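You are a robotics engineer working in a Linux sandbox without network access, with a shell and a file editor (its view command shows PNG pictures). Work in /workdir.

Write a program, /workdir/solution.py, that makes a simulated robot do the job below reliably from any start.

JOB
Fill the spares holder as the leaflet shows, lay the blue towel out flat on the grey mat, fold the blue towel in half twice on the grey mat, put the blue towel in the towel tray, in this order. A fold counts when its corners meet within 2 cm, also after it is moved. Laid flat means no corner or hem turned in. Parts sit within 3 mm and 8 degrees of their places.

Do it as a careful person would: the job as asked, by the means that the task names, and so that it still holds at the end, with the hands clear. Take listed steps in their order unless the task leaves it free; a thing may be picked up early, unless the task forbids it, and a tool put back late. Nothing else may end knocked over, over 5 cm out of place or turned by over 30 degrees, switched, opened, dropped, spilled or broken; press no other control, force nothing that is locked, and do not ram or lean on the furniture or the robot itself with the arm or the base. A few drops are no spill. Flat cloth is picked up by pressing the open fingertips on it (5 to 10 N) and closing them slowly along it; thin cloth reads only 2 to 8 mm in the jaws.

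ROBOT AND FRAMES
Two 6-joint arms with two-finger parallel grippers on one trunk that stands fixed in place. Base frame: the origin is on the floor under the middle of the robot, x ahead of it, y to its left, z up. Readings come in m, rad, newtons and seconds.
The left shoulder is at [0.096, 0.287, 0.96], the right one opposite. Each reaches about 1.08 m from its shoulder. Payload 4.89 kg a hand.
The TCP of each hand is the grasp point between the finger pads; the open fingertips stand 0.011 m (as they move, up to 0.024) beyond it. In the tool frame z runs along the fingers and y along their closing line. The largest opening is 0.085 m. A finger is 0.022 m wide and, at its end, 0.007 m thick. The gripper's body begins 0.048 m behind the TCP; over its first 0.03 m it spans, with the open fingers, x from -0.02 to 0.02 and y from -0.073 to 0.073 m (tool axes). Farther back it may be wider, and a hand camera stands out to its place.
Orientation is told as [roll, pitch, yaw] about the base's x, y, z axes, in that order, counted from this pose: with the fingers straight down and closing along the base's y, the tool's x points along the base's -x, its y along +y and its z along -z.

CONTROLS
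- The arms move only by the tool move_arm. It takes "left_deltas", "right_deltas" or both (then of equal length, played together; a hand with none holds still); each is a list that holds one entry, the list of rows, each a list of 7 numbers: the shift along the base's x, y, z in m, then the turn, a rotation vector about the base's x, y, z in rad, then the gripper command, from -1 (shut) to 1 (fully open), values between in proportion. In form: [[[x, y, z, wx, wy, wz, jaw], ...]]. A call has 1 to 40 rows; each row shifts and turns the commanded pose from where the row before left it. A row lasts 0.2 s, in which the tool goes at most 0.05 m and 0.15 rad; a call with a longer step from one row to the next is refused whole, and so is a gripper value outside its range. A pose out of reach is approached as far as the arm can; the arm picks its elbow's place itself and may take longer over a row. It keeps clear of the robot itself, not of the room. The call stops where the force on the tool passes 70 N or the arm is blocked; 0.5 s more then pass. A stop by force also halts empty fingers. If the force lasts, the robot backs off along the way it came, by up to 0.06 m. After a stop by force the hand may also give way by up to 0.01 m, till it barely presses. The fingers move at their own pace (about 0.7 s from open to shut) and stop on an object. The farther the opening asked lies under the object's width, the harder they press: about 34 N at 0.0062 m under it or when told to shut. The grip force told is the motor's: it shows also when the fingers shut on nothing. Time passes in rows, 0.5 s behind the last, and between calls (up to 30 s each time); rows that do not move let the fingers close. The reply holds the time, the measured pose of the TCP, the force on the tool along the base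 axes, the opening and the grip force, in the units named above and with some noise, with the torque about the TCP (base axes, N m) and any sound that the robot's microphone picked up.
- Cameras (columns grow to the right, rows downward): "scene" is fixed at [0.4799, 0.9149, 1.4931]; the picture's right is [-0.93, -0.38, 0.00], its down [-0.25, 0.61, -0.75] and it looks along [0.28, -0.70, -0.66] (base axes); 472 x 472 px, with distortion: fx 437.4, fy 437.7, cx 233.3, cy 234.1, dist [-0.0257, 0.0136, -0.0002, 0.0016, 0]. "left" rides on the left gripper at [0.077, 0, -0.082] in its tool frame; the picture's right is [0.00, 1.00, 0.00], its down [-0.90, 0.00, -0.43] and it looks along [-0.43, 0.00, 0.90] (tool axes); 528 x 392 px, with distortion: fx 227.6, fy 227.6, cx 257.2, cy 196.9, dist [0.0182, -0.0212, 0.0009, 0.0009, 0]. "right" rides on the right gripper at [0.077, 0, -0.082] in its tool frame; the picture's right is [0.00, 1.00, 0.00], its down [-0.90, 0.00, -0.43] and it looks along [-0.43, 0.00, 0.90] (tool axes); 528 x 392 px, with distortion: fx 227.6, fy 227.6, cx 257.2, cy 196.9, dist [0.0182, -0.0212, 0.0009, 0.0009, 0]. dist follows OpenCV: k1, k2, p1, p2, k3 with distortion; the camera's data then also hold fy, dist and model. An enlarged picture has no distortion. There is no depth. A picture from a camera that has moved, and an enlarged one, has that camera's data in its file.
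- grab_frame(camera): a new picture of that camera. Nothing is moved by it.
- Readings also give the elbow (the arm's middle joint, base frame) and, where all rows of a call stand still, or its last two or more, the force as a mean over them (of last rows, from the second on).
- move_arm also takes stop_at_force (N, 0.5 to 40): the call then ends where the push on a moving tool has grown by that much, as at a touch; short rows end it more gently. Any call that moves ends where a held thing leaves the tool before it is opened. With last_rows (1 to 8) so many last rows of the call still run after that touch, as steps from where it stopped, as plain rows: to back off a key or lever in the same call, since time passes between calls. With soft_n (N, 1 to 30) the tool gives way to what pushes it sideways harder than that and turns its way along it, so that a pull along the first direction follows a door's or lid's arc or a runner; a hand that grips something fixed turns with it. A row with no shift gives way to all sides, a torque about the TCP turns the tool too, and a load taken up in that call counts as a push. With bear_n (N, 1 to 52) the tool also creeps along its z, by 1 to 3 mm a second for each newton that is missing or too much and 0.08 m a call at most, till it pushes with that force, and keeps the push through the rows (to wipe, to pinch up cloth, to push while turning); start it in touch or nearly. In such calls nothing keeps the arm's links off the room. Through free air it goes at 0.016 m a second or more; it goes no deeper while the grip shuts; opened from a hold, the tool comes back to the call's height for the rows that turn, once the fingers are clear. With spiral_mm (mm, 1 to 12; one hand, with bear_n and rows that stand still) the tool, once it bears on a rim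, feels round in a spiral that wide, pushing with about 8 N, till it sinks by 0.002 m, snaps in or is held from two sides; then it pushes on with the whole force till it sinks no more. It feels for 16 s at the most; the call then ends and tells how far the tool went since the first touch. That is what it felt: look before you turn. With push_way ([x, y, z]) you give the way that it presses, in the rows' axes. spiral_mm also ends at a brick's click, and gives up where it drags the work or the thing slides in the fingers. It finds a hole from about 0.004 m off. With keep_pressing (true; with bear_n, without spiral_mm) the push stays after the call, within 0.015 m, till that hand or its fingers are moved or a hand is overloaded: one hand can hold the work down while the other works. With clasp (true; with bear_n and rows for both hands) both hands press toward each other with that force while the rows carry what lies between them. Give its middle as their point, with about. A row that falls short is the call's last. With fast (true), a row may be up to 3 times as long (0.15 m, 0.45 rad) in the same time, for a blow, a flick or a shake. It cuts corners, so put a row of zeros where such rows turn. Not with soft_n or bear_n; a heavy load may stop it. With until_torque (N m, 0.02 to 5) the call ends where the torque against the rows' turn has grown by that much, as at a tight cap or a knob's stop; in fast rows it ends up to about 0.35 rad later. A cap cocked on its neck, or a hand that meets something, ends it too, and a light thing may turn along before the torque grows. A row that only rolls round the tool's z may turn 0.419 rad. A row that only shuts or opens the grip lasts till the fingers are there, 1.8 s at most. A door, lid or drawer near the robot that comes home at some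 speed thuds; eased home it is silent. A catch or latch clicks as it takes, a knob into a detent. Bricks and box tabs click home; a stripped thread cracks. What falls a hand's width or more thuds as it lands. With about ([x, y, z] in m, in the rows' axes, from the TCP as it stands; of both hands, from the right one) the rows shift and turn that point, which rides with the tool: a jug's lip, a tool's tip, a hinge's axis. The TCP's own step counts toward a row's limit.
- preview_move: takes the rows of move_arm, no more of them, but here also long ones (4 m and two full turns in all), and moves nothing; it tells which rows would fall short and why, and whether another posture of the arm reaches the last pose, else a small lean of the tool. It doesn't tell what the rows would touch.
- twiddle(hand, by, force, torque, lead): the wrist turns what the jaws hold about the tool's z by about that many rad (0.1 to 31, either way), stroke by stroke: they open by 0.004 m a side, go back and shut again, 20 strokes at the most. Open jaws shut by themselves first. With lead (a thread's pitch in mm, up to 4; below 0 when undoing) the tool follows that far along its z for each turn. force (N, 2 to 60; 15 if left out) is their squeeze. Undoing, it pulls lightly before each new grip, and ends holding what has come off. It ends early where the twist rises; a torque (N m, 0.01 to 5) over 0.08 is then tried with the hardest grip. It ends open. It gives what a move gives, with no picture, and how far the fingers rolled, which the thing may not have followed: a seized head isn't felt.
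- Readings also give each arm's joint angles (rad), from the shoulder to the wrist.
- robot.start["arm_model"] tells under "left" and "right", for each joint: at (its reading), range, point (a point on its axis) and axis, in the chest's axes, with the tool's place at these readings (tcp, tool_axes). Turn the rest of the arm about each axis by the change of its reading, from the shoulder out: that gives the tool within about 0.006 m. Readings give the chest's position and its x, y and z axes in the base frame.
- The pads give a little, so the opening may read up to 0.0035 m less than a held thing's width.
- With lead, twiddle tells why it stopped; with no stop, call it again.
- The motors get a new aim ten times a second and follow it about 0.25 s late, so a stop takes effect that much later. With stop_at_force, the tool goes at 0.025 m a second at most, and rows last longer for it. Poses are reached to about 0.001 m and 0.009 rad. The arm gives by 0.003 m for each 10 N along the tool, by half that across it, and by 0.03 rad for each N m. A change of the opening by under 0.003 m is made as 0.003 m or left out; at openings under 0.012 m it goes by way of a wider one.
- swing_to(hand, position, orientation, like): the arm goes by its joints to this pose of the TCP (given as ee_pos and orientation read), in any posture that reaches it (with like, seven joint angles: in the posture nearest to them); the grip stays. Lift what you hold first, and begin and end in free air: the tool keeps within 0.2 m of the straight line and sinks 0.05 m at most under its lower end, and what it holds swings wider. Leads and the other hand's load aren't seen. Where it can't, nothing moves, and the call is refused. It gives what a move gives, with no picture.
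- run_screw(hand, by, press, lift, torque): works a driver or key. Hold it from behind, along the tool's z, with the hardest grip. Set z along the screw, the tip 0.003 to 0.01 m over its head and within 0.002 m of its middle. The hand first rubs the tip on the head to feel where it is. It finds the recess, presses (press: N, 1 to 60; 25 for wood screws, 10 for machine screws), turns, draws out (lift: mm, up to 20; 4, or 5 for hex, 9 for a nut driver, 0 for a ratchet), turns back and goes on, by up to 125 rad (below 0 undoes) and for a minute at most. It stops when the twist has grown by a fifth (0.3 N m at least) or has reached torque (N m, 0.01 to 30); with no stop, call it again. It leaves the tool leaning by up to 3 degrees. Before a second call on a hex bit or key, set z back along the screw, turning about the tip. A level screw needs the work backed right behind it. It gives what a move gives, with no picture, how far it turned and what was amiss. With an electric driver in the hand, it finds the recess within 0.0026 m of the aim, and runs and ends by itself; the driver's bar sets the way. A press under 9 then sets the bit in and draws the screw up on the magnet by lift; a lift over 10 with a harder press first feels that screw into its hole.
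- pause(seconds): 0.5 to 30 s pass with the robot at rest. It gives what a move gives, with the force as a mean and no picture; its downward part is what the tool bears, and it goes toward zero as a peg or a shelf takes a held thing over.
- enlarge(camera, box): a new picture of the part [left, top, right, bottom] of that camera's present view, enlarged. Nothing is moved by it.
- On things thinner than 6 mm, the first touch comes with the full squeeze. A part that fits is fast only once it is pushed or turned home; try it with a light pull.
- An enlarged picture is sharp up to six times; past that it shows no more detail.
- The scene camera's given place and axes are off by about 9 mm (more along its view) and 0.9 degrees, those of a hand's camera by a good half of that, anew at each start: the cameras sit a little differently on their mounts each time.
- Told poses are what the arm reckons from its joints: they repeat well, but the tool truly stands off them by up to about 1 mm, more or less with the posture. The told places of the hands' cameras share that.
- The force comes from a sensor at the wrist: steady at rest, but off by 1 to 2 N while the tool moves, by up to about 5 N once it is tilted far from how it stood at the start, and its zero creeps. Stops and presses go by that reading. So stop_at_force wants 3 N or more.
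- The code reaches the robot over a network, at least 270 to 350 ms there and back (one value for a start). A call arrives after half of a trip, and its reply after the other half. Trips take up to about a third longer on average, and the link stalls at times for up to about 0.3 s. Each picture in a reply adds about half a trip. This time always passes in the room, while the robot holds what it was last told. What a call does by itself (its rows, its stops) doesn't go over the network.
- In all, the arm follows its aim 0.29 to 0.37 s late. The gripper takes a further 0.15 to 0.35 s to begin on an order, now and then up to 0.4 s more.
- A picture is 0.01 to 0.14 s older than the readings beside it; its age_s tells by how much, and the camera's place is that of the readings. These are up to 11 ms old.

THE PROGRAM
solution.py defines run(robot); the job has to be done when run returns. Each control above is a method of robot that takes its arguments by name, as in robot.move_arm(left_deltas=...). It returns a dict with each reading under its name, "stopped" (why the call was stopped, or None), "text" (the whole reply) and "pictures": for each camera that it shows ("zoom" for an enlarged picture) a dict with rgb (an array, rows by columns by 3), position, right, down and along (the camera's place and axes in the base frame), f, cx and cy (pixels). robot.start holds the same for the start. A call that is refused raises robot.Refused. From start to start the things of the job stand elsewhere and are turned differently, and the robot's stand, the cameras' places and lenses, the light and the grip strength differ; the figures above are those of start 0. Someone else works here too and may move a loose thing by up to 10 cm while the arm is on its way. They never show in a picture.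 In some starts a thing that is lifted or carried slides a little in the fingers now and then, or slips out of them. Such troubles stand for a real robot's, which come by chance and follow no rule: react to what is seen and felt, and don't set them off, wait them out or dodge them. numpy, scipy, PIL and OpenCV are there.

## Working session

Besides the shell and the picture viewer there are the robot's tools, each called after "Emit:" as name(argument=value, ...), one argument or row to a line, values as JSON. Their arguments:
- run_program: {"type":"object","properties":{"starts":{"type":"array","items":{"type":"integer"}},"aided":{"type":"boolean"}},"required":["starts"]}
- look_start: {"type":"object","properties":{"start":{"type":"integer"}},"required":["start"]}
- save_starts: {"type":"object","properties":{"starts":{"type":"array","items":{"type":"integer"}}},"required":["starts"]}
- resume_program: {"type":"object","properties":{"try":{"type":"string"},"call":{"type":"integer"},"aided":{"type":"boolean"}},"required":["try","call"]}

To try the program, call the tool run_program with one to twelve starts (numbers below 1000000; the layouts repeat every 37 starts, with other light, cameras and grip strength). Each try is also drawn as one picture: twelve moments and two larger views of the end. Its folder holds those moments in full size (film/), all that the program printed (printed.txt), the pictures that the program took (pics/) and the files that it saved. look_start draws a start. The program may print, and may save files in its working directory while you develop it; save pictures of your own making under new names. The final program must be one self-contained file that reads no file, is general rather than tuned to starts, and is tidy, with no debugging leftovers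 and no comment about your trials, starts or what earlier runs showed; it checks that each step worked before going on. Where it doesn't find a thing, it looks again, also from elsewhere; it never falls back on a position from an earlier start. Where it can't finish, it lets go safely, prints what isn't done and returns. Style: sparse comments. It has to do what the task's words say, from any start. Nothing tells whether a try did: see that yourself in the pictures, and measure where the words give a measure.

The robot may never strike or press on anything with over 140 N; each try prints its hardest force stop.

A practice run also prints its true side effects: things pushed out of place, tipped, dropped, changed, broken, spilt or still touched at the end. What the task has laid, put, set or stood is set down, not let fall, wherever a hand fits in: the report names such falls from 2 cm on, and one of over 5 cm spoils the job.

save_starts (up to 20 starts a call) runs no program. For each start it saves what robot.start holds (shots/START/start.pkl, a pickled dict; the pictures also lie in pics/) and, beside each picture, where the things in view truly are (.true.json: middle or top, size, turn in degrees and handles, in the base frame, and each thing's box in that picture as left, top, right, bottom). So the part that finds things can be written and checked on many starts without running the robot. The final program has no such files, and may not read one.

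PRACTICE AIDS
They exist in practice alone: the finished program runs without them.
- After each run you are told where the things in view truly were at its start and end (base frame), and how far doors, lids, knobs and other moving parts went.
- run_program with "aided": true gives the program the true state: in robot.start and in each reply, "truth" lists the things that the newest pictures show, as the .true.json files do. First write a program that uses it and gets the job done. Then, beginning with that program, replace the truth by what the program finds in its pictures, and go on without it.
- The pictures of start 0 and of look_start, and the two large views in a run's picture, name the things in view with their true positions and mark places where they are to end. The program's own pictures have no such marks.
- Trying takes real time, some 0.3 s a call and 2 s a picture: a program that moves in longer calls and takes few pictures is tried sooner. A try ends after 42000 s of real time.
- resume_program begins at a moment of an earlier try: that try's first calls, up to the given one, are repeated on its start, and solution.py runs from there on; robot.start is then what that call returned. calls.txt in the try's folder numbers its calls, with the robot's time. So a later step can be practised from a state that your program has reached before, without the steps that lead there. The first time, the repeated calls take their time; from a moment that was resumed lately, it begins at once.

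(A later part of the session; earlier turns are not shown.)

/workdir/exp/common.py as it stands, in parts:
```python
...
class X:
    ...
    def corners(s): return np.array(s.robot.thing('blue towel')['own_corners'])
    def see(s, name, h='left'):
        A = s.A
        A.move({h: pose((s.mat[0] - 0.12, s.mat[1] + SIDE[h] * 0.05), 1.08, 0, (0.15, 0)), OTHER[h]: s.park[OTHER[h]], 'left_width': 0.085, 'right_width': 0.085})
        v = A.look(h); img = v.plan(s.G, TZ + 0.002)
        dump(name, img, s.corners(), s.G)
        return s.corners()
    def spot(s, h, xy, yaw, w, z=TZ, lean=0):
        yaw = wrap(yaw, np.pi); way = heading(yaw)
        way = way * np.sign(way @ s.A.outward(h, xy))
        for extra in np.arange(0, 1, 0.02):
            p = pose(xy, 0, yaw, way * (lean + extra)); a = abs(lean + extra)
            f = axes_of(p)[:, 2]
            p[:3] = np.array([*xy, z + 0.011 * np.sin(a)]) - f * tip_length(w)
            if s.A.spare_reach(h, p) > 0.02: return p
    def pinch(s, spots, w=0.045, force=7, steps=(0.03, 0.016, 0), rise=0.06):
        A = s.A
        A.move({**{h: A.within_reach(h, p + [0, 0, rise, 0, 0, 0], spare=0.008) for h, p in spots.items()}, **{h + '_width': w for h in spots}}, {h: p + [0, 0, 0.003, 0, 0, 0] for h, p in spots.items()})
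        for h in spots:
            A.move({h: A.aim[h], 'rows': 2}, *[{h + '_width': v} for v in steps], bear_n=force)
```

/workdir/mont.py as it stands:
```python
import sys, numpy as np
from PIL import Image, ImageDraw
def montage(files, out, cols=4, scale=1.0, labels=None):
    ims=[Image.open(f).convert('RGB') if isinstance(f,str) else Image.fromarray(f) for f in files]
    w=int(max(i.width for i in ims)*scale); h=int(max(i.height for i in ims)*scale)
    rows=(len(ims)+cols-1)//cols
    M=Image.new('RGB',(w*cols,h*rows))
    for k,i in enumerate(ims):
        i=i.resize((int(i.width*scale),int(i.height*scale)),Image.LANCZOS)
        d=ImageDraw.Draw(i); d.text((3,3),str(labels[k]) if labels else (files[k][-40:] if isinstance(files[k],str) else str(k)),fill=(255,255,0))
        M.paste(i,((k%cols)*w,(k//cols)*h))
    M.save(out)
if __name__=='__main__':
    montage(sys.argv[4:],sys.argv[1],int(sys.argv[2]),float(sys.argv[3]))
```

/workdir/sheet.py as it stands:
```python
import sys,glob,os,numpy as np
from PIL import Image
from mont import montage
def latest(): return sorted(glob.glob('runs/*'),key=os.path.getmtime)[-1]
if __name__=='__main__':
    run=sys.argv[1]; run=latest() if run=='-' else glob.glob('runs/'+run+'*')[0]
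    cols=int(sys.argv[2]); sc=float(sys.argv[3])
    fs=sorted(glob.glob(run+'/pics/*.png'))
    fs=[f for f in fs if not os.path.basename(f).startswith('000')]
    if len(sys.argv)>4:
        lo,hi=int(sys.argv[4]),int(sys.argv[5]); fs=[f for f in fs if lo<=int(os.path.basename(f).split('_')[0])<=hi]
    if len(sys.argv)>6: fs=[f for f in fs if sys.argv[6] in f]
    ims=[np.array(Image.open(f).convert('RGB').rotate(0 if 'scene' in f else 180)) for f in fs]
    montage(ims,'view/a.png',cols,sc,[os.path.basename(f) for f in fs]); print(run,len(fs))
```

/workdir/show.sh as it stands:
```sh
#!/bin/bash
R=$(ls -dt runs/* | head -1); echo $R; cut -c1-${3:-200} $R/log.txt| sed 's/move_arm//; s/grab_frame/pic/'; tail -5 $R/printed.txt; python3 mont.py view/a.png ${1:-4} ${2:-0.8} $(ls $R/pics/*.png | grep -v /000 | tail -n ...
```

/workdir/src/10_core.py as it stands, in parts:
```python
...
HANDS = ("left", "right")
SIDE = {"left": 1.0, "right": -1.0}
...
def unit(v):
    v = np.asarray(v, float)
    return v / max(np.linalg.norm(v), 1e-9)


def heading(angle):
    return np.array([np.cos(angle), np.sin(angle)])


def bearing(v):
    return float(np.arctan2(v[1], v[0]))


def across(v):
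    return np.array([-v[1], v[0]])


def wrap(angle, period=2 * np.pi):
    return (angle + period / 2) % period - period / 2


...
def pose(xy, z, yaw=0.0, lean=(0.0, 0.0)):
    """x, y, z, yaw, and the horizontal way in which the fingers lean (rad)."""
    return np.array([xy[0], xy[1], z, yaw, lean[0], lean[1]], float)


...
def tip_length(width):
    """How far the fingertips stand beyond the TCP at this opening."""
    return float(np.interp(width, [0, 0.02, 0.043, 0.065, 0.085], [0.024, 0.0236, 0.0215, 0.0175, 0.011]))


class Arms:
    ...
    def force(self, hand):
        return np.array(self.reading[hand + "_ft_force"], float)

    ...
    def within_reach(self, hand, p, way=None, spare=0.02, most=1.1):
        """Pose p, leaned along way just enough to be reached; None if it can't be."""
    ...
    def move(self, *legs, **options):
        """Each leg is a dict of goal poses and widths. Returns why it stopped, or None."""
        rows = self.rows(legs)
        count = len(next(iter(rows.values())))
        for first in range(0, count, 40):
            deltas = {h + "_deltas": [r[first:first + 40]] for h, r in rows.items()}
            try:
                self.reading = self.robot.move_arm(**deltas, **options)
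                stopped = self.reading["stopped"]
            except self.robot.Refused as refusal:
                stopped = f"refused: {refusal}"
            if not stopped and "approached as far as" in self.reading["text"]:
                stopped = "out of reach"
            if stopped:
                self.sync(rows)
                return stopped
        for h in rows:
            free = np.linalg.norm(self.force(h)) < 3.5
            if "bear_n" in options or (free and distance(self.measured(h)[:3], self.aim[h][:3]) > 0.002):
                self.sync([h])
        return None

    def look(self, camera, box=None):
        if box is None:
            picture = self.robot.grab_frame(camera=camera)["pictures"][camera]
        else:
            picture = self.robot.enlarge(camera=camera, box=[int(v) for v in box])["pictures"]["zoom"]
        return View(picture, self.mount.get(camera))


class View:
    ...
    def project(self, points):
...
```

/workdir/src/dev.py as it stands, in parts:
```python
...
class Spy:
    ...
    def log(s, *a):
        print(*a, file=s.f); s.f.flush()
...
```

```bash
cd /workdir; ./show.sh 4 0.8 200 3
```

```text
runs/007_start1
1 pic wall 1 towel [[0.911, 0.097, 0.747], [0.729, 0.214, 0.747], [0.909, 0.036, 0.754], [0.74, -0.114, 0.743]] open 0.49 top 0.775
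2  wall 3 t 78.9 | l [0.7292, 0.3155, 0.9505] F [0.0, -0.3, 0.2] w 0.0851 | r [0.9111, -0.0031, 0.8996] F [0.3, 0.0, -0.7] w 0.0851 
3  wall 5 t 80.9 | r [0.8835, 0.0902, 0.7705] F [0.3, -0.9, -0.1] w 0.0451 
4  wall 29 t 85.3 | r [0.8854, 0.092, 0.771] F [-0.9, 1.9, 7.3] w 0.0025 {'bear_n': 7}
5  wall 38 t 86.9 | r [0.8552, 0.0102, 0.8155] F [1.0, 0.1, -0.5] w 0.0025 
6 pic wall 41 towel [[0.885, 0.014, 0.8], [0.798, 0.186, 0.749], [0.878, -0.023, 0.771], [0.736, -0.112, 0.748]] open 0.36 top 0.803
7  wall 59 t 90.3 | l [0.8079, 0.1713, 0.7696] F [-0.4, 0.3, 2.7] w 0.0456 
8  wall 76 t 93.1 | l [0.807, 0.1708, 0.7718] F [-1.1, -1.4, 6.4] w 0.0017 {'bear_n': 7}
9  wall 102 t 96.8 | l [0.9209, 0.2251, 1.0763] F [-0.9, -3.4, -1.1] w 0.0017 | r [0.9202, -0.0246, 1.0801] F [0.4, 2.9, -0.8] w 0.0025 
10 pic wall 104 towel [[0.951, -0.026, 1.068], [0.932, 0.213, 1.035], [0.889, -0.025, 1.004], [0.897, 0.011, 0.79]] open 0.19 top 1.07
11  wall 114 t 98.8 | l [0.9214, 0.2297, 1.0768] F [-0.7, -5.7, -0.7] w 0.002 | r [0.9203, -0.0281, 1.0814] F [0.4, 5.1, -1.3] w 0.0028 
12  wall 122 t 100.4 | l [0.9212, 0.2333, 1.0767] F [-0.3, -8.6, -0.4] w 0.0025 | r [0.9196, -0.0316, 1.0808] F [-0.2, 8.3, 0.1] w 0.0025 
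13  wall 130 t 101.9 | l [0.9206, 0.2359, 1.0767] F [-0.1, -12.1, -0.3] w 0.0036 | r [0.9191, -0.0344, 1.0815] F [-0.2, 11.3, -0.6] w 0.0025 
14 pic wall 132 towel [[0.948, -0.041, 1.069], [0.93, 0.22, 1.05], [0.882, -0.006, 0.991], [0.907, 0.031, 0.79]] open 0.17 top 1.07
15 pic wall 135 towel [[0.948, -0.041, 1.069], [0.93, 0.22, 1.05], [0.882, -0.006, 0.991], [0.907, 0.031, 0.79]] open 0.17 top 1.07
16  wall 162 t 107.0 | l [0.7217, 0.2367, 0.7727] F [1.0, -12.1, 0.8] w 0.0028 | r [0.7206, -0.0358, 0.7778] F [0.0, 11.3, 0.8] w 0.002 
17 pic wall 165 towel [[0.745, -0.038, 0.757], [0.73, 0.223, 0.745], [0.782, 0.031, 0.749], [0.941, 0.055, 0.755]] open 0.41 top 0.771
18 pic wall 168 towel [[0.745, -0.038, 0.757], [0.73, 0.223, 0.745], [0.782, 0.031, 0.749], [0.941, 0.055, 0.755]] open 0.41 top 0.771
19  wall 186 t 111.5 | l [0.7209, 0.2404, 0.8964] F [0.0, 0.3, -0.4] w 0.04 | r [0.7205, -0.0402, 0.9007] F [-0.8, -1.3, 0.3] w 0.04 
20  wall 188 t 114.6 | l [0.7517, 0.1505, 1.0797] F [-0.6, 0.3, -0.7] w 0.0851 | r [0.5992, -0.2497, 1.0009] F [0.0, -1.1, 0.1] w 0.0851 
21 pic wall 189 towel [[0.74, -0.043, 0.751], [0.717, 0.198, 0.761], [0.783, 0.03, 0.747], [0.941, 0.056, 0.755]] open 0.45 top 0.771
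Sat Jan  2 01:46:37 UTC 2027
```

View /workdir/view/a.png

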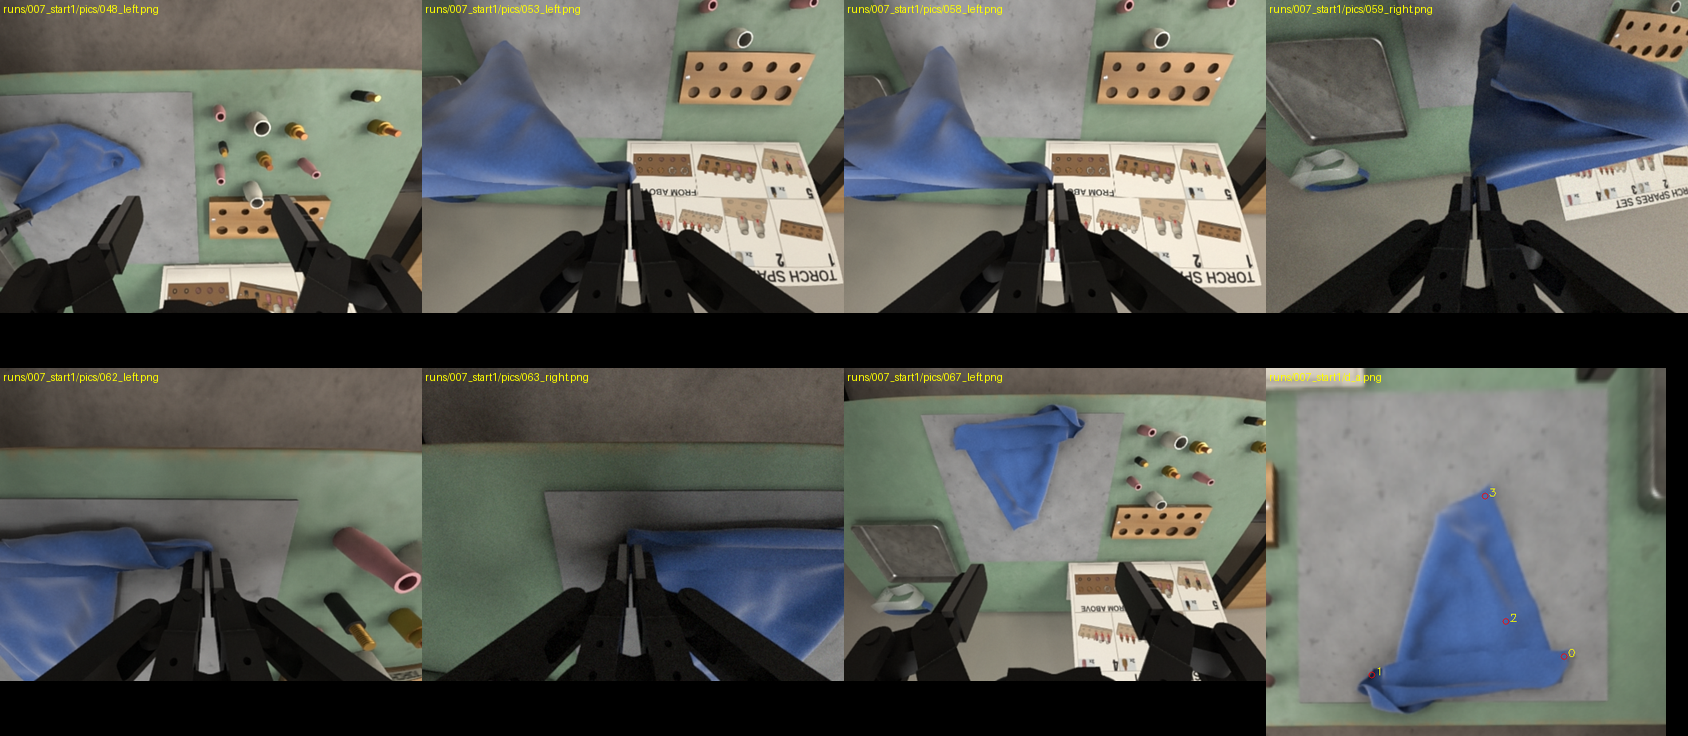

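```bash
cd /workdir; python3 - <<'E'
s=open('exp/common.py').read()
i=s.index('    def pinch(')
s=s[:i]+'''    def pinch(s, spots, w=0.045, force=7, n=6, rise=0.05):
        A = s.A
        A.move({**{h: A.within_reach(h, p + [0, 0, rise, 0, 0, 0], spare=0.008) for h, p in spots.items()}, **{h + '_width': w for h in spots}}, {h: p + [0, 0, 0.002, 0, 0, 0] for h, p in spots.items()})
        for h in spots:
            p = A.aim[h].copy(); j = np.r_[heading(p[3]) * 0.0004, 0, 0, 0, 0]
            ws = list(np.linspace(w, 0.013, n + 1)[1:]) + [0, 0, 0]
            A.move({h: p, 'rows': 3}, *[{h: p + j * (k % 2 == 0), h + '_width': v} for k, v in enumerate(ws)], bear_n=force)
    def both(s, x, z, span, yaw=(0, 0), y=None):
        y = s.mat[1] if y is None else y
        return {h: s.A.within_reach(h, pose((x, y + SIDE[h] * span / 2), z, a)) for h, a in zip(HANDS, yaw)}
    def stretch(s, x, z, span, yaw):
        A = s.A
        while span < 0.42:
            A.move(s.both(x, z, span, yaw), {**s.both(x, z, span, yaw), 'rows': 2})
            t = (A.force('right')[1] - A.force('left')[1]) / 2
            if t > 1.8: return span - (t - 1.8) / 300
            span += 0.012
        return span
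'''
open('exp/common.py','w').write(s)
E
cat > exp/e5.py <<'E'
def run(robot):
    x = X(robot, (0.871, 0.1)); A = x.A; mat = x.mat
    x.robot.grab_frame(camera='left'); c = x.corners()[:, :2]
    e = unit(c[1] - c[0]); inn = across(e) * np.sign(across(e) @ (c[3] - c[0]))
    A.move({'right': A.within_reach('right', pose(c[0] + [0, -0.1], 0.9)), 'left': pose(c[1] + [0, 0.1], 0.95)})
    yaw = (wrap(bearing(inn), np.pi),) * 2
    x.pinch({'right': x.spot('right', c[0] + 0.035 * e + 0.005 * inn, bearing(inn), 0.04)}, 0.04)
    A.move({'right': A.aim['right'] + [-0.03, -0.08, 0.05, 0, 0, 0]})
    x.robot.grab_frame(camera='left'); c = x.corners()[:, :2]
    d1 = unit(c[1] - c.mean(0))
    x.pinch({'left': x.spot('left', c[1] - 0.018 * d1, bearing(d1), 0.045)})
    def lay(yaw):
        A.move(x.both(0.82, 0.9, 0.21, yaw), x.both(mat[0] + 0.05, 1.09, 0.22, yaw))
        span = x.stretch(mat[0] + 0.05, 1.09, 0.225, yaw)
        A.look('left')
        A.move(x.both(mat[0] + 0.12, 1.07, span, yaw), {**x.both(mat[0] - 0.08, 0.83, span, yaw), 'step': 0.03}, {**x.both(mat[0] - 0.14, 0.775, span, yaw), 'step': 0.03})
        A.look('left'); A.look('right')
        A.move({'left_width': 0.04, 'right_width': 0.04, 'rows': 1}, x.both(mat[0] - 0.14, 0.86, span, yaw))
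    lay((0, 0))
    c = x.see('a')[:, :2]
    far = sorted(sorted(c, key=lambda p: -p[0])[:2], key=lambda p: -p[1])
    e = unit(far[0] - far[1]); inn = across(e)
    A.move(x.both(0.85, 0.9, 0.3))
    x.pinch({h: x.spot(h, p - SIDE[h] * 0.028 * e + 0.01 * inn, bearing(inn), 0.04) for h, p in zip(HANDS, far)}, 0.04)
    lay((0, 0))
    x.see('b')
E
cat src/10_core.py src/dev.py exp/common.py exp/e5.py > solution.py
```

```text
(no output)
```

Emit:
resume_program(
  try="005_start1",
  call=27,
  aided=true,
)

```text
start 1: the program ran to its end; ended at 193 s after 46 calls; force stops 0; side effects: none; picture: runs/008_start1/film.png
truly, at the start (base frame, m): wide torch cup middle [0.852, 0.4, 0.764], turned 67.0 degrees; wide torch cup middle [0.722, 0.393, 0.764], turned 57.0 degrees; gas lens middle [0.736, 0.456, 0.762], turned 146.0 degrees; gas lens middle [0.787, 0.414, 0.762], turned -144.0 degrees; gas lens middle [0.733, 0.592, 0.762], turned -129.0 degrees; small torch cup middle [0.798, 0.487, 0.763], turned -155.0 degrees; small torch cup middle [0.705, 0.335, 0.763], turned -107.0 degrees; small torch cup middle [0.808, 0.338, 0.763], turned -169.0 degrees; torch back cap middle [0.764, 0.343, 0.761], turned 23.0 degrees; torch back cap middle [0.684, 0.545, 0.761], turned 102.0 degrees; blue towel middle [0.762, -0.237, 0.755], its own corners [[0.732, -0.249, 0.741], [0.699, -0.292, 0.762], [0.716, -0.276, 0.753], [0.849, -0.139, 0.741]], 28% lying open; grey mat top [0.871, 0.1, 0.744], turned -90.0 degrees; towel tray top [1.021, -0.245, 0.744], turned -90.0 degrees
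truly, at the end (base frame, m): wide torch cup middle [0.852, 0.4, 0.764], turned 67.0 degrees; wide torch cup middle [0.722, 0.393, 0.764], turned 57.0 degrees; gas lens middle [0.736, 0.456, 0.762], turned 146.0 degrees; gas lens middle [0.787, 0.414, 0.762], turned -144.0 degrees; gas lens middle [0.733, 0.592, 0.762], turned -129.0 degrees; small torch cup middle [0.798, 0.487, 0.763], turned -155.0 degrees; small torch cup middle [0.705, 0.335, 0.763], turned -107.0 degrees; small torch cup middle [0.808, 0.338, 0.763], turned -169.0 degrees; torch back cap middle [0.764, 0.343, 0.761], turned 23.0 degrees; torch back cap middle [0.684, 0.545, 0.761], turned 102.0 degrees; blue towel middle [0.881, -0.085, 0.755], its own corners [[0.877, -0.15, 0.741], [0.881, 0.02, 0.745], [0.971, -0.117, 0.77], [0.727, -0.122, 0.748]], 36% lying open; grey mat top [0.871, 0.1, 0.744], turned -90.0 degrees; towel tray top [1.021, -0.245, 0.744], turned -90.0 degrees
```

```bash
cd /workdir; ./show.sh 4 0.8 170 3
```

```text
runs/008_start1
1 pic wall 1 towel [[0.911, 0.097, 0.747], [0.729, 0.214, 0.747], [0.909, 0.036, 0.754], [0.74, -0.114, 0.743]] open 0.49 top 0.775
2  wall 3 t 79.7 | l [0.7293, 0.315, 0.9509] F [-0.1, -0.4, 0.2] w 0.0851 | r [0.9112, -0.003, 0.9003] F [0.3, -0.7, -0.2] w 0.0851 
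3  wall 6 t 82.8 | r [0.875, 0.1049, 0.7713] F [0.8, -0.9, -0.9] w 0.0395 
4  wall 44 t 91.3 | r [0.876, 0.1064, 0.7707] F [-1.4, -1.0, 6.3] w 0.0045 {'bear_n': 7}
5  wall 60 t 94.5 | r [0.8464, 0.0269, 0.8155] F [0.3, -0.7, -0.7] w 0.0025 
6 pic wall 62 towel [[0.862, 0.037, 0.778], [0.797, 0.192, 0.747], [0.881, -0.014, 0.768], [0.74, -0.114, 0.744]] open 0.36 top 0.802
7  wall 78 t 98.2 | l [0.7995, 0.174, 0.7686] F [0.2, 1.1, 4.4] w 0.0456 
8  wall 143 t 107.5 | l [0.7998, 0.1728, 0.7711] F [-2.5, 0.7, 7.3] w 0.0031 {'bear_n': 7}
9  wall 179 t 112.5 | l [0.9206, 0.2114, 1.0877] F [-0.8, -1.0, -0.9] w 0.0025 | r [0.9207, -0.0096, 1.0899] F [-0.4, 0.1, -0.8] w 0.0025 
10  wall 189 t 114.0 | l [0.9206, 0.2122, 1.0898] F [-0.8, -2.8, -1.1] w 0.0025 | r [0.9213, -0.0117, 1.0897] F [-0.1, 1.4, -0.8] w 0.0025 
11 pic wall 192 towel [[0.943, -0.008, 1.053], [0.926, 0.217, 1.061], [0.903, 0.04, 0.945], [0.899, 0.047, 0.795]] open 0.16 top 1.081
12  wall 224 t 118.7 | l [0.7301, 0.2098, 0.7762] F [1.2, -7.1, 1.9] w 0.0025 | r [0.7297, -0.0097, 0.7761] F [1.1, 7.0, 2.4] w 0.0025 
13 pic wall 228 towel [[0.737, -0.024, 0.747], [0.729, 0.216, 0.748], [0.838, 0.062, 0.746], [0.964, 0.055, 0.754]] open 0.47 top 0.769
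14 pic wall 232 towel [[0.737, -0.024, 0.747], [0.729, 0.216, 0.748], [0.838, 0.062, 0.746], [0.964, 0.055, 0.754]] open 0.47 top 0.769
15  wall 254 t 122.7 | l [0.7301, 0.2119, 0.8598] F [-0.4, 0.2, -0.8] w 0.0403 | r [0.731, -0.012, 0.8605] F [0.7, -0.7, 0.2] w 0.0403 
16  wall 257 t 125.2 | l [0.7512, 0.1496, 1.08] F [-0.6, 0.3, -0.9] w 0.0848 | r [0.5996, -0.2499, 1.0007] F [0.5, -0.9, 1.0] w 0.0851 
17 pic wall 258 towel [[0.733, -0.032, 0.745], [0.729, 0.209, 0.753], [0.837, 0.062, 0.747], [0.964, 0.055, 0.754]] open 0.51 top 0.773
18  wall 260 t 129.1 | l [0.8494, 0.2491, 0.9] F [-0.2, 0.3, 0.1] w 0.0848 | r [0.85, -0.0502, 0.9002] F [0.2, -0.9, 0.6] w 0.0851 
19  wall 269 t 134.9 | l [0.864, 0.0486, 0.769] F [-0.4, 0.7, 3.3] w 0.04 | r [0.9344, 0.0301, 0.7676] F [-0.9, -1.4, -0.1] w 0.0395 
20  wall 322 t 144.2 | l [0.8643, 0.0491, 0.7706] F [-0.3, -0.6, 7.4] w 0.0039 {'bear_n': 7}
21  wall 352 t 148.7 | r [0.9317, 0.0359, 0.7671] F [-11.4, -3.6, 9.1] w 0.002 {'bear_n': 7}
22  wall 375 t 152.3 | l [0.8295, 0.1697, 0.8656] F [0.1, 0.1, -0.1] w 0.0 | r [0.8496, 0.0035, 0.8655] F [1.0, -0.7, -0.2] w 0.0017  STOP stopped in row 14 (left
23  wall 386 t 154.9 | l [0.9203, 0.2119, 1.0899] F [-1.0, -0.1, -1.1] w 0.0 | r [0.9211, -0.0127, 1.0897] F [0.3, -1.4, -1.3] w 0.0017 
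24  wall 394 t 157.4 | l [0.9213, 0.2191, 1.0898] F [-0.6, 0.1, -0.7] w 0.0 | r [0.9213, -0.019, 1.0898] F [1.3, -0.4, -0.4] w 0.0017 
25  wall 400 t 159.0 | l [0.9204, 0.2251, 1.0896] F [-0.7, -0.3, -0.6] w 0.0 | r [0.9206, -0.025, 1.0896] F [0.3, -0.1, -0.7] w 0.0017 
26  wall 405 t 160.6 | l [0.921, 0.2307, 1.0896] F [-0.8, -0.3, -0.5] w 0.0 | r [0.9204, -0.0307, 1.0894] F [0.8, 0.0, -0.6] w 0.0017 
27  wall 411 t 162.2 | l [0.9202, 0.2371, 1.0893] F [-0.9, -0.4, -0.5] w 0.0 | r [0.9211, -0.0364, 1.0898] F [0.5, -0.1, -0.7] w 0.0017 
28  wall 417 t 163.8 | l [0.9208, 0.2427, 1.0894] F [-0.9, 0.0, -0.3] w 0.0 | r [0.9209, -0.0427, 1.0893] F [0.1, -0.6, -1.2] w 0.0017 
29  wall 422 t 165.3 | l [0.9207, 0.249, 1.0898] F [-0.7, -0.2, -0.7] w 0.0 | r [0.9212, -0.0491, 1.0897] F [0.6, -0.8, -1.1] w 0.0017 
30  wall 428 t 166.9 | l [0.9207, 0.255, 1.0898] F [-0.8, -0.3, -0.7] w 0.0 | r [0.9212, -0.0548, 1.0895] F [0.1, -0.8, -0.7] w 0.0017 
31  wall 433 t 168.5 | l [0.9208, 0.261, 1.0896] F [-0.6, -0.1, -0.5] w 0.0 | r [0.9213, -0.0608, 1.0894] F [1.5, -0.5, -0.2] w 0.0017 
32  wall 438 t 170.1 | l [0.9207, 0.267, 1.0897] F [-0.7, -0.3, -0.7] w 0.0 | r [0.921, -0.0667, 1.0898] F [0.4, -0.2, -0.8] w 0.0017 
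33  wall 444 t 171.7 | l [0.9206, 0.2728, 1.09] F [-0.5, -0.2, -0.7] w 0.0 | r [0.9209, -0.0726, 1.0898] F [0.0, -1.1, -0.8] w 0.0017 
34  wall 449 t 173.2 | l [0.9205, 0.279, 1.0897] F [-0.7, -0.5, -0.5] w 0.0 | r [0.9211, -0.079, 1.0899] F [0.4, -0.6, -0.8] w 0.0017 
35  wall 453 t 174.8 | l [0.9206, 0.2851, 1.0896] F [-0.5, -0.3, -0.5] w 0.0 | r [0.9212, -0.085, 1.0897] F [0.7, 0.0, -0.2] w 0.0017 
36  wall 458 t 176.4 | l [0.9205, 0.2905, 1.0891] F [-0.8, -0.2, -0.7] w 0.0 | r [0.9208, -0.0909, 1.0902] F [0.7, 0.0, -0.6] w 0.0017 
37  wall 464 t 178.0 | l [0.9205, 0.2971, 1.0892] F [-0.7, -0.3, -0.8] w 0.0 | r [0.9208, -0.0974, 1.0895] F [0.4, -0.8, -0.5] w 0.0017 
38  wall 470 t 179.6 | l [0.9208, 0.303, 1.0903] F [-0.8, -0.4, -0.5] w 0.0 | r [0.9216, -0.103, 1.09] F [0.4, -0.3, -0.8] w 0.0017 
39  wall 476 t 181.2 | l [0.9205, 0.3089, 1.0901] F [-0.6, -0.6, -0.6] w 0.0 | r [0.9207, -0.1087, 1.0899] F [0.8, -0.5, -0.1] w 0.0017 
40 pic wall 478 towel [[0.855, -0.087, 0.784], [0.88, 0.032, 0.745], [0.917, -0.152, 0.82], [0.929, -0.107, 1.068]] open 0.23 top 1.077
41  wall 497 t 185.8 | l [0.7303, 0.3151, 0.7753] F [-0.1, -0.1, 0.4] w 0.0 | r [0.7308, -0.1148, 0.7754] F [0.7, -0.3, 1.0] w 0.0017 
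42 pic wall 499 towel [[0.877, -0.15, 0.741], [0.881, 0.02, 0.745], [0.971, -0.117, 0.772], [0.731, -0.116, 0.752]] open 0.35 top 0.795
43 pic wall 502 towel [[0.877, -0.15, 0.741], [0.881, 0.02, 0.745], [0.971, -0.117, 0.772], [0.731, -0.116, 0.752]] open 0.35 top 0.795
44  wall 510 t 189.1 | l [0.7303, 0.3151, 0.8602] F [0.1, -0.2, -0.3] w 0.04 | r [0.7306, -0.1149, 0.86] F [0.4, -0.3, 0.4] w 0.0395 
45  wall 513 t 192.2 | l [0.7503, 0.151, 1.0801] F [-0.6, 0.3, -0.7] w 0.0851 | r [0.5996, -0.2505, 1.0] F [0.4, -0.9, 0.6] w 0.0851 
46 pic wall 513 towel [[0.877, -0.15, 0.741], [0.881, 0.02, 0.745], [0.971, -0.117, 0.77], [0.727, -0.122, 0.748]] open 0.36 top 0.795
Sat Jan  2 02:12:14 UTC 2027
```

View /workdir/view/a.png

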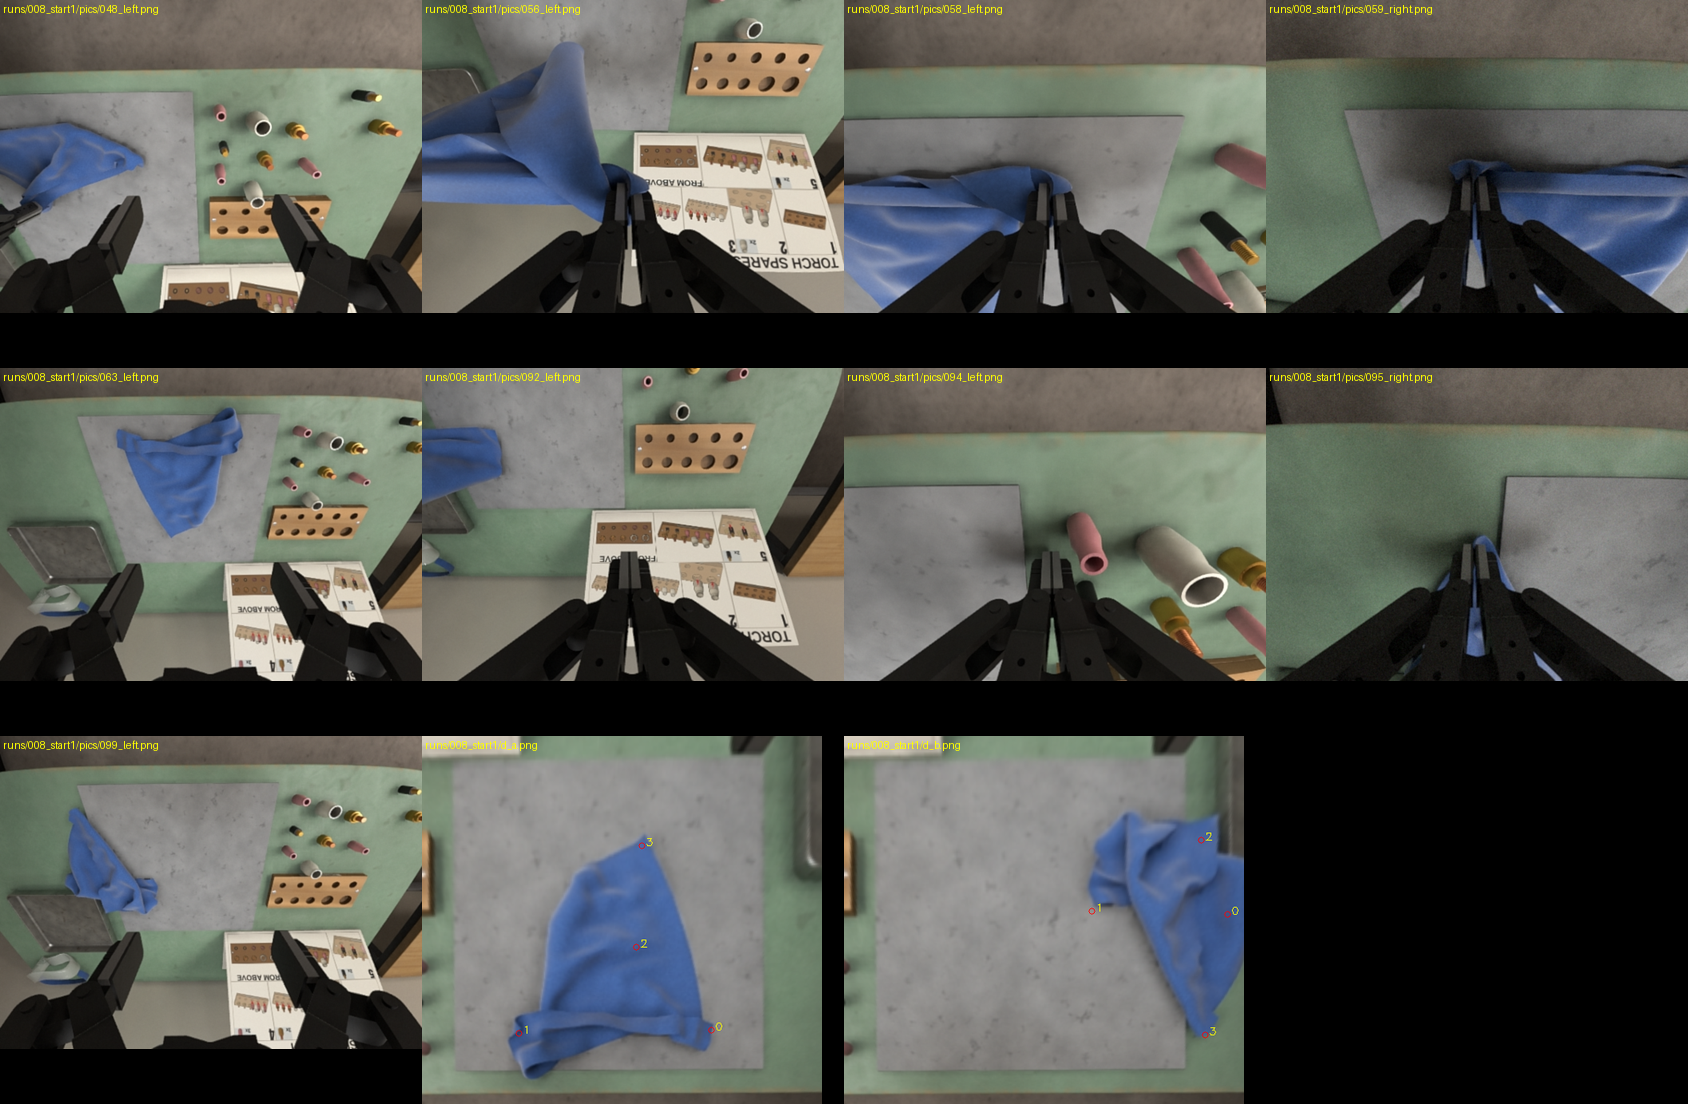

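```bash
cd /workdir; python3 - <<'E'
s=open('exp/common.py').read()
i=s.index('    def pinch('); j=s.index('    def both(')
s=s[:i]+'''    def pinch(s, spots, w=0.045, force=7, n=6, rise=0.05):
        A = s.A
        dz = lambda v: np.array([0, 0, v, 0, 0, 0])
        A.move({**{h: A.within_reach(h, p + dz(rise), spare=0.008) for h, p in spots.items()}, **{h + '_width': w for h in spots}}, {h: p + dz(0.006) for h, p in spots.items()}, {**{h: p + dz(0.006) for h, p in spots.items()}, 'rows': 2})
        zero = {h: A.force(h)[2] for h in spots}
        at = {h: p + dz(0.002 - 0.0003 * force) for h, p in spots.items()}
        for k in range(3):
            A.move({**at, 'rows': 2}, {**at, 'rows': 1})
            err = {h: force - (A.force(h)[2] - zero[h]) for h in spots}
            for h in spots: at[h] = at[h] - dz(np.clip(0.00035 * err[h], -0.003, 0.002))
            if all(abs(e) < 0.3 * force for e in err.values()): break
        ws = list(np.linspace(w, 0.013, n + 1)[1:]) + [0, 0, 0]
        A.move(*[{**{h: at[h] + dz(tip_length(v) - tip_length(w) + 0.0001 * (k % 2)) for h in spots}, **{h + '_width': v for h in spots}} for k, v in enumerate(ws)])
    def zoom_at(s, cam, v, point, half):
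        u = v.project(np.asarray(point)[None])[0]
        l, t = np.clip(u[0] - half, 0, 527 - 2 * half), np.clip(u[1] - half * .75, 0, 391 - 1.5 * half)
        return s.A.look(cam, [l, t, l + 2 * half, t + 1.5 * half])
'''+s[j:]
open('exp/common.py','w').write(s)
E
cat > exp/e6.py <<'E'
def run(robot):
    x = X(robot, (0.871, 0.1)); A = x.A; mat = x.mat
    A.move({'right': pose((0.8, -0.05), 0.9), 'left': pose((0.8, 0.3), 1.0)}, {'left': pose((0.83, 0.26), 0.87, -1.57, (0, -0.6))})
    v = A.look('left')
    for w, f, n in ((0.04, 2.5, 4), (0.04, 7, 4), (0.04, 7, 1), (0.065, 7, 6), (0.025, 7, 2)):
        c = x.corners()[:, :2]
        p = (c[0] + c[2]) / 2 + [-0.055, 0]
        x.log('TEST', w, f, n)
        x.pinch({'right': x.spot('right', p, 1.5, w)}, w, f, n)
        low = A.aim['right'].copy()
        A.move({'right': low + [0, 0, 0.07, 0, 0, 0], 'step': 0.025})
        x.zoom_at('left', v, [*p, 0.78], 70)
        A.move({'right': low + [0, 0, 0.006, 0, 0, 0], 'step': 0.025}, {'right_width': w}, {'right': low + [0, 0, 0.05, 0, 0, 0]})
        x.zoom_at('left', v, [*p, 0.78], 70)
E
cat src/10_core.py src/dev.py exp/common.py exp/e6.py > solution.py
```

```text
(no output)
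```

Emit:
resume_program(
  try="005_start1",
  call=27,
  aided=true,
)

```text
start 1: the program ran to its end; ended at 167 s after 44 calls; force stops 0; side effects: none; picture: runs/009_start1/film.png
truly, at the start (base frame, m): wide torch cup middle [0.852, 0.4, 0.764], turned 67.0 degrees; wide torch cup middle [0.722, 0.393, 0.764], turned 57.0 degrees; gas lens middle [0.736, 0.456, 0.762], turned 146.0 degrees; gas lens middle [0.787, 0.414, 0.762], turned -144.0 degrees; gas lens middle [0.733, 0.592, 0.762], turned -129.0 degrees; small torch cup middle [0.798, 0.487, 0.763], turned -155.0 degrees; small torch cup middle [0.705, 0.335, 0.763], turned -107.0 degrees; small torch cup middle [0.808, 0.338, 0.763], turned -169.0 degrees; torch back cap middle [0.764, 0.343, 0.761], turned 23.0 degrees; torch back cap middle [0.684, 0.545, 0.761], turned 102.0 degrees; blue towel middle [0.762, -0.237, 0.755], its own corners [[0.732, -0.249, 0.741], [0.699, -0.292, 0.762], [0.716, -0.276, 0.753], [0.849, -0.139, 0.741]], 28% lying open; grey mat top [0.871, 0.1, 0.744], turned -90.0 degrees; towel tray top [1.021, -0.245, 0.744], turned -90.0 degrees
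truly, at the end (base frame, m): wide torch cup middle [0.852, 0.4, 0.764], turned 67.0 degrees; wide torch cup middle [0.722, 0.393, 0.764], turned 57.0 degrees; gas lens middle [0.736, 0.456, 0.762], turned 146.0 degrees; gas lens middle [0.787, 0.414, 0.762], turned -144.0 degrees; gas lens middle [0.733, 0.592, 0.762], turned -129.0 degrees; small torch cup middle [0.798, 0.487, 0.763], turned -155.0 degrees; small torch cup middle [0.705, 0.335, 0.763], turned -107.0 degrees; small torch cup middle [0.808, 0.338, 0.763], turned -169.0 degrees; torch back cap middle [0.764, 0.343, 0.761], turned 23.0 degrees; torch back cap middle [0.684, 0.545, 0.761], turned 102.0 degrees; blue towel middle [0.803, 0.058, 0.753], its own corners [[0.912, 0.094, 0.748], [0.779, 0.197, 0.745], [0.89, 0.058, 0.748], [0.75, -0.113, 0.758]], 39% lying open; grey mat top [0.871, 0.1, 0.744], turned -90.0 degrees; towel tray top [1.021, -0.245, 0.744], turned -90.0 degrees; leaflet middle [1.166, 0.42, 0.873], turned -89.0 degrees; towel tray middle [1.021, -0.245, 0.755], turned -90.0 degrees
```

```bash
cd /workdir; R=$(ls -dt runs/* | head -1); sed -E 's/move_arm//; s/wall [0-9]+ //; s/r \[[0-9.]+, [-0-9.]+,/[/' $R/log.txt | cut -c1-130; python3 sheet.py - 4 0.8
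```

```text
1  t 81.0 | l [0.8305, 0.2601, 0.8695] F [-0.9, -0.3, 0.3] w 0.0851 | [ 0.8995] F [-0.1, -0.3, 0.1] w 0.0851 
2 grab_frame towel [[0.911, 0.097, 0.747], [0.729, 0.214, 0.747], [0.909, 0.036, 0.754], [0.74, -0.114, 0.743]] open 0.49 top 0.77
TEST 0.04 2.5 4
3  t 85.5 | [ 0.7726] F [0.5, -0.6, -0.3] w 0.0395 
4  t 87.1 | [ 0.7698] F [-0.6, -0.7, 3.2] w 0.0395 
5  t 88.8 | [ 0.7699] F [-0.3, -0.6, 2.6] w 0.0395 
6  t 93.5 | [ 0.7711] F [-0.3, -0.5, 1.9] w 0.002 
7  t 95.1 | [ 0.8405] F [0.1, -0.8, -0.6] w 0.002 
8 enlarge towel [[0.911, 0.095, 0.747], [0.727, 0.219, 0.747], [0.888, 0.062, 0.791], [0.74, -0.114, 0.747]] open 0.44 top 0.824
9  t 98.2 | [ 0.821] F [0.2, -0.6, -0.1] w 0.04 
10 enlarge towel [[0.911, 0.095, 0.747], [0.727, 0.219, 0.747], [0.913, 0.046, 0.75], [0.74, -0.114, 0.746]] open 0.46 top 0.779
TEST 0.04 7 4
11  t 100.4 | [ 0.7734] F [-0.2, 0.3, 0.6] w 0.04 
12  t 101.9 | [ 0.7698] F [-0.8, -1.4, 4.9] w 0.0403 
13  t 103.5 | [ 0.7697] F [-1.1, -1.6, 5.4] w 0.0403 
14  t 105.1 | [ 0.7696] F [-1.1, -1.9, 7.2] w 0.0409 
15  t 113.5 | [ 0.7711] F [-1.7, 0.2, 5.4] w 0.0081 
16  t 115.1 | [ 0.838] F [-0.3, -0.2, -0.2] w 0.0081 
17 enlarge towel [[0.911, 0.095, 0.747], [0.728, 0.219, 0.749], [0.883, 0.064, 0.777], [0.74, -0.114, 0.749]] open 0.43 top 0.829
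18  t 118.2 | [ 0.8175] F [0.2, -0.3, -0.1] w 0.04 
19 enlarge towel [[0.911, 0.095, 0.747], [0.728, 0.219, 0.748], [0.903, 0.05, 0.75], [0.74, -0.114, 0.749]] open 0.43 top 0.78
TEST 0.04 7 1
20  t 120.4 | [ 0.7732] F [0.1, -0.6, 0.4] w 0.04 
21  t 122.0 | [ 0.7698] F [-0.3, -1.3, 4.7] w 0.04 
22  t 123.6 | [ 0.7697] F [-0.5, -1.2, 5.9] w 0.04 
23  t 127.0 | [ 0.7705] F [0.0, -1.1, 5.6] w 0.0031 
24  t 128.6 | [ 0.8377] F [0.1, -0.6, 0.1] w 0.0031 
25 enlarge towel [[0.911, 0.095, 0.747], [0.762, 0.21, 0.752], [0.878, 0.07, 0.784], [0.746, -0.113, 0.757]] open 0.4 top 0.84
26  t 131.8 | [ 0.8183] F [-0.5, -1.2, 0.5] w 0.0403 
27 enlarge towel [[0.911, 0.095, 0.747], [0.761, 0.207, 0.748], [0.899, 0.054, 0.75], [0.747, -0.114, 0.756]] open 0.41 top 0.783
TEST 0.065 7 6
28  t 134.0 | [ 0.769] F [-0.2, -0.5, 1.5] w 0.0652 
29  t 135.6 | [ 0.7646] F [-0.6, -0.5, 3.3] w 0.0652 
30  t 137.2 | [ 0.7642] F [0.0, 0.0, 6.1] w 0.0661 
31  t 138.7 | [ 0.7637] F [-0.5, -0.4, 7.7] w 0.0664 
32  t 143.2 | [ 0.7705] F [0.8, -0.3, 6.7] w 0.0084 
33  t 144.8 | [ 0.8364] F [0.6, -0.9, 0.2] w 0.0084 
34 enlarge towel [[0.912, 0.094, 0.748], [0.778, 0.197, 0.747], [0.874, 0.068, 0.796], [0.75, -0.114, 0.758]] open 0.37 top 0.848
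35  t 148.0 | [ 0.8165] F [0.0, -1.1, 0.5] w 0.0647 
36 enlarge towel [[0.912, 0.094, 0.748], [0.778, 0.197, 0.746], [0.887, 0.06, 0.748], [0.75, -0.113, 0.758]] open 0.38 top 0.786
TEST 0.025 7 2
37  t 150.2 | [ 0.7748] F [0.6, -0.9, 1.6] w 0.0249 
38  t 151.8 | [ 0.7718] F [0.0, -1.0, 6.2] w 0.0252 
39  t 153.4 | [ 0.7717] F [0.2, -0.2, 7.7] w 0.0252 
40  t 161.1 | [ 0.7714] F [1.9, -1.4, 4.8] w 0.0039 
41  t 163.4 | [ 0.8384] F [0.2, -1.1, 0.3] w 0.0017 
42 enlarge towel [[0.912, 0.094, 0.748], [0.779, 0.197, 0.745], [0.896, 0.065, 0.754], [0.75, -0.113, 0.758]] open 0.39 top 0.822
43  t 166.2 | [ 0.818] F [0.2, -1.0, 0.0] w 0.0249 
44 enlarge towel [[0.912, 0.094, 0.748], [0.779, 0.197, 0.745], [0.89, 0.058, 0.748], [0.75, -0.113, 0.758]] open 0.39 top 0.782
runs/009_start1 12
```

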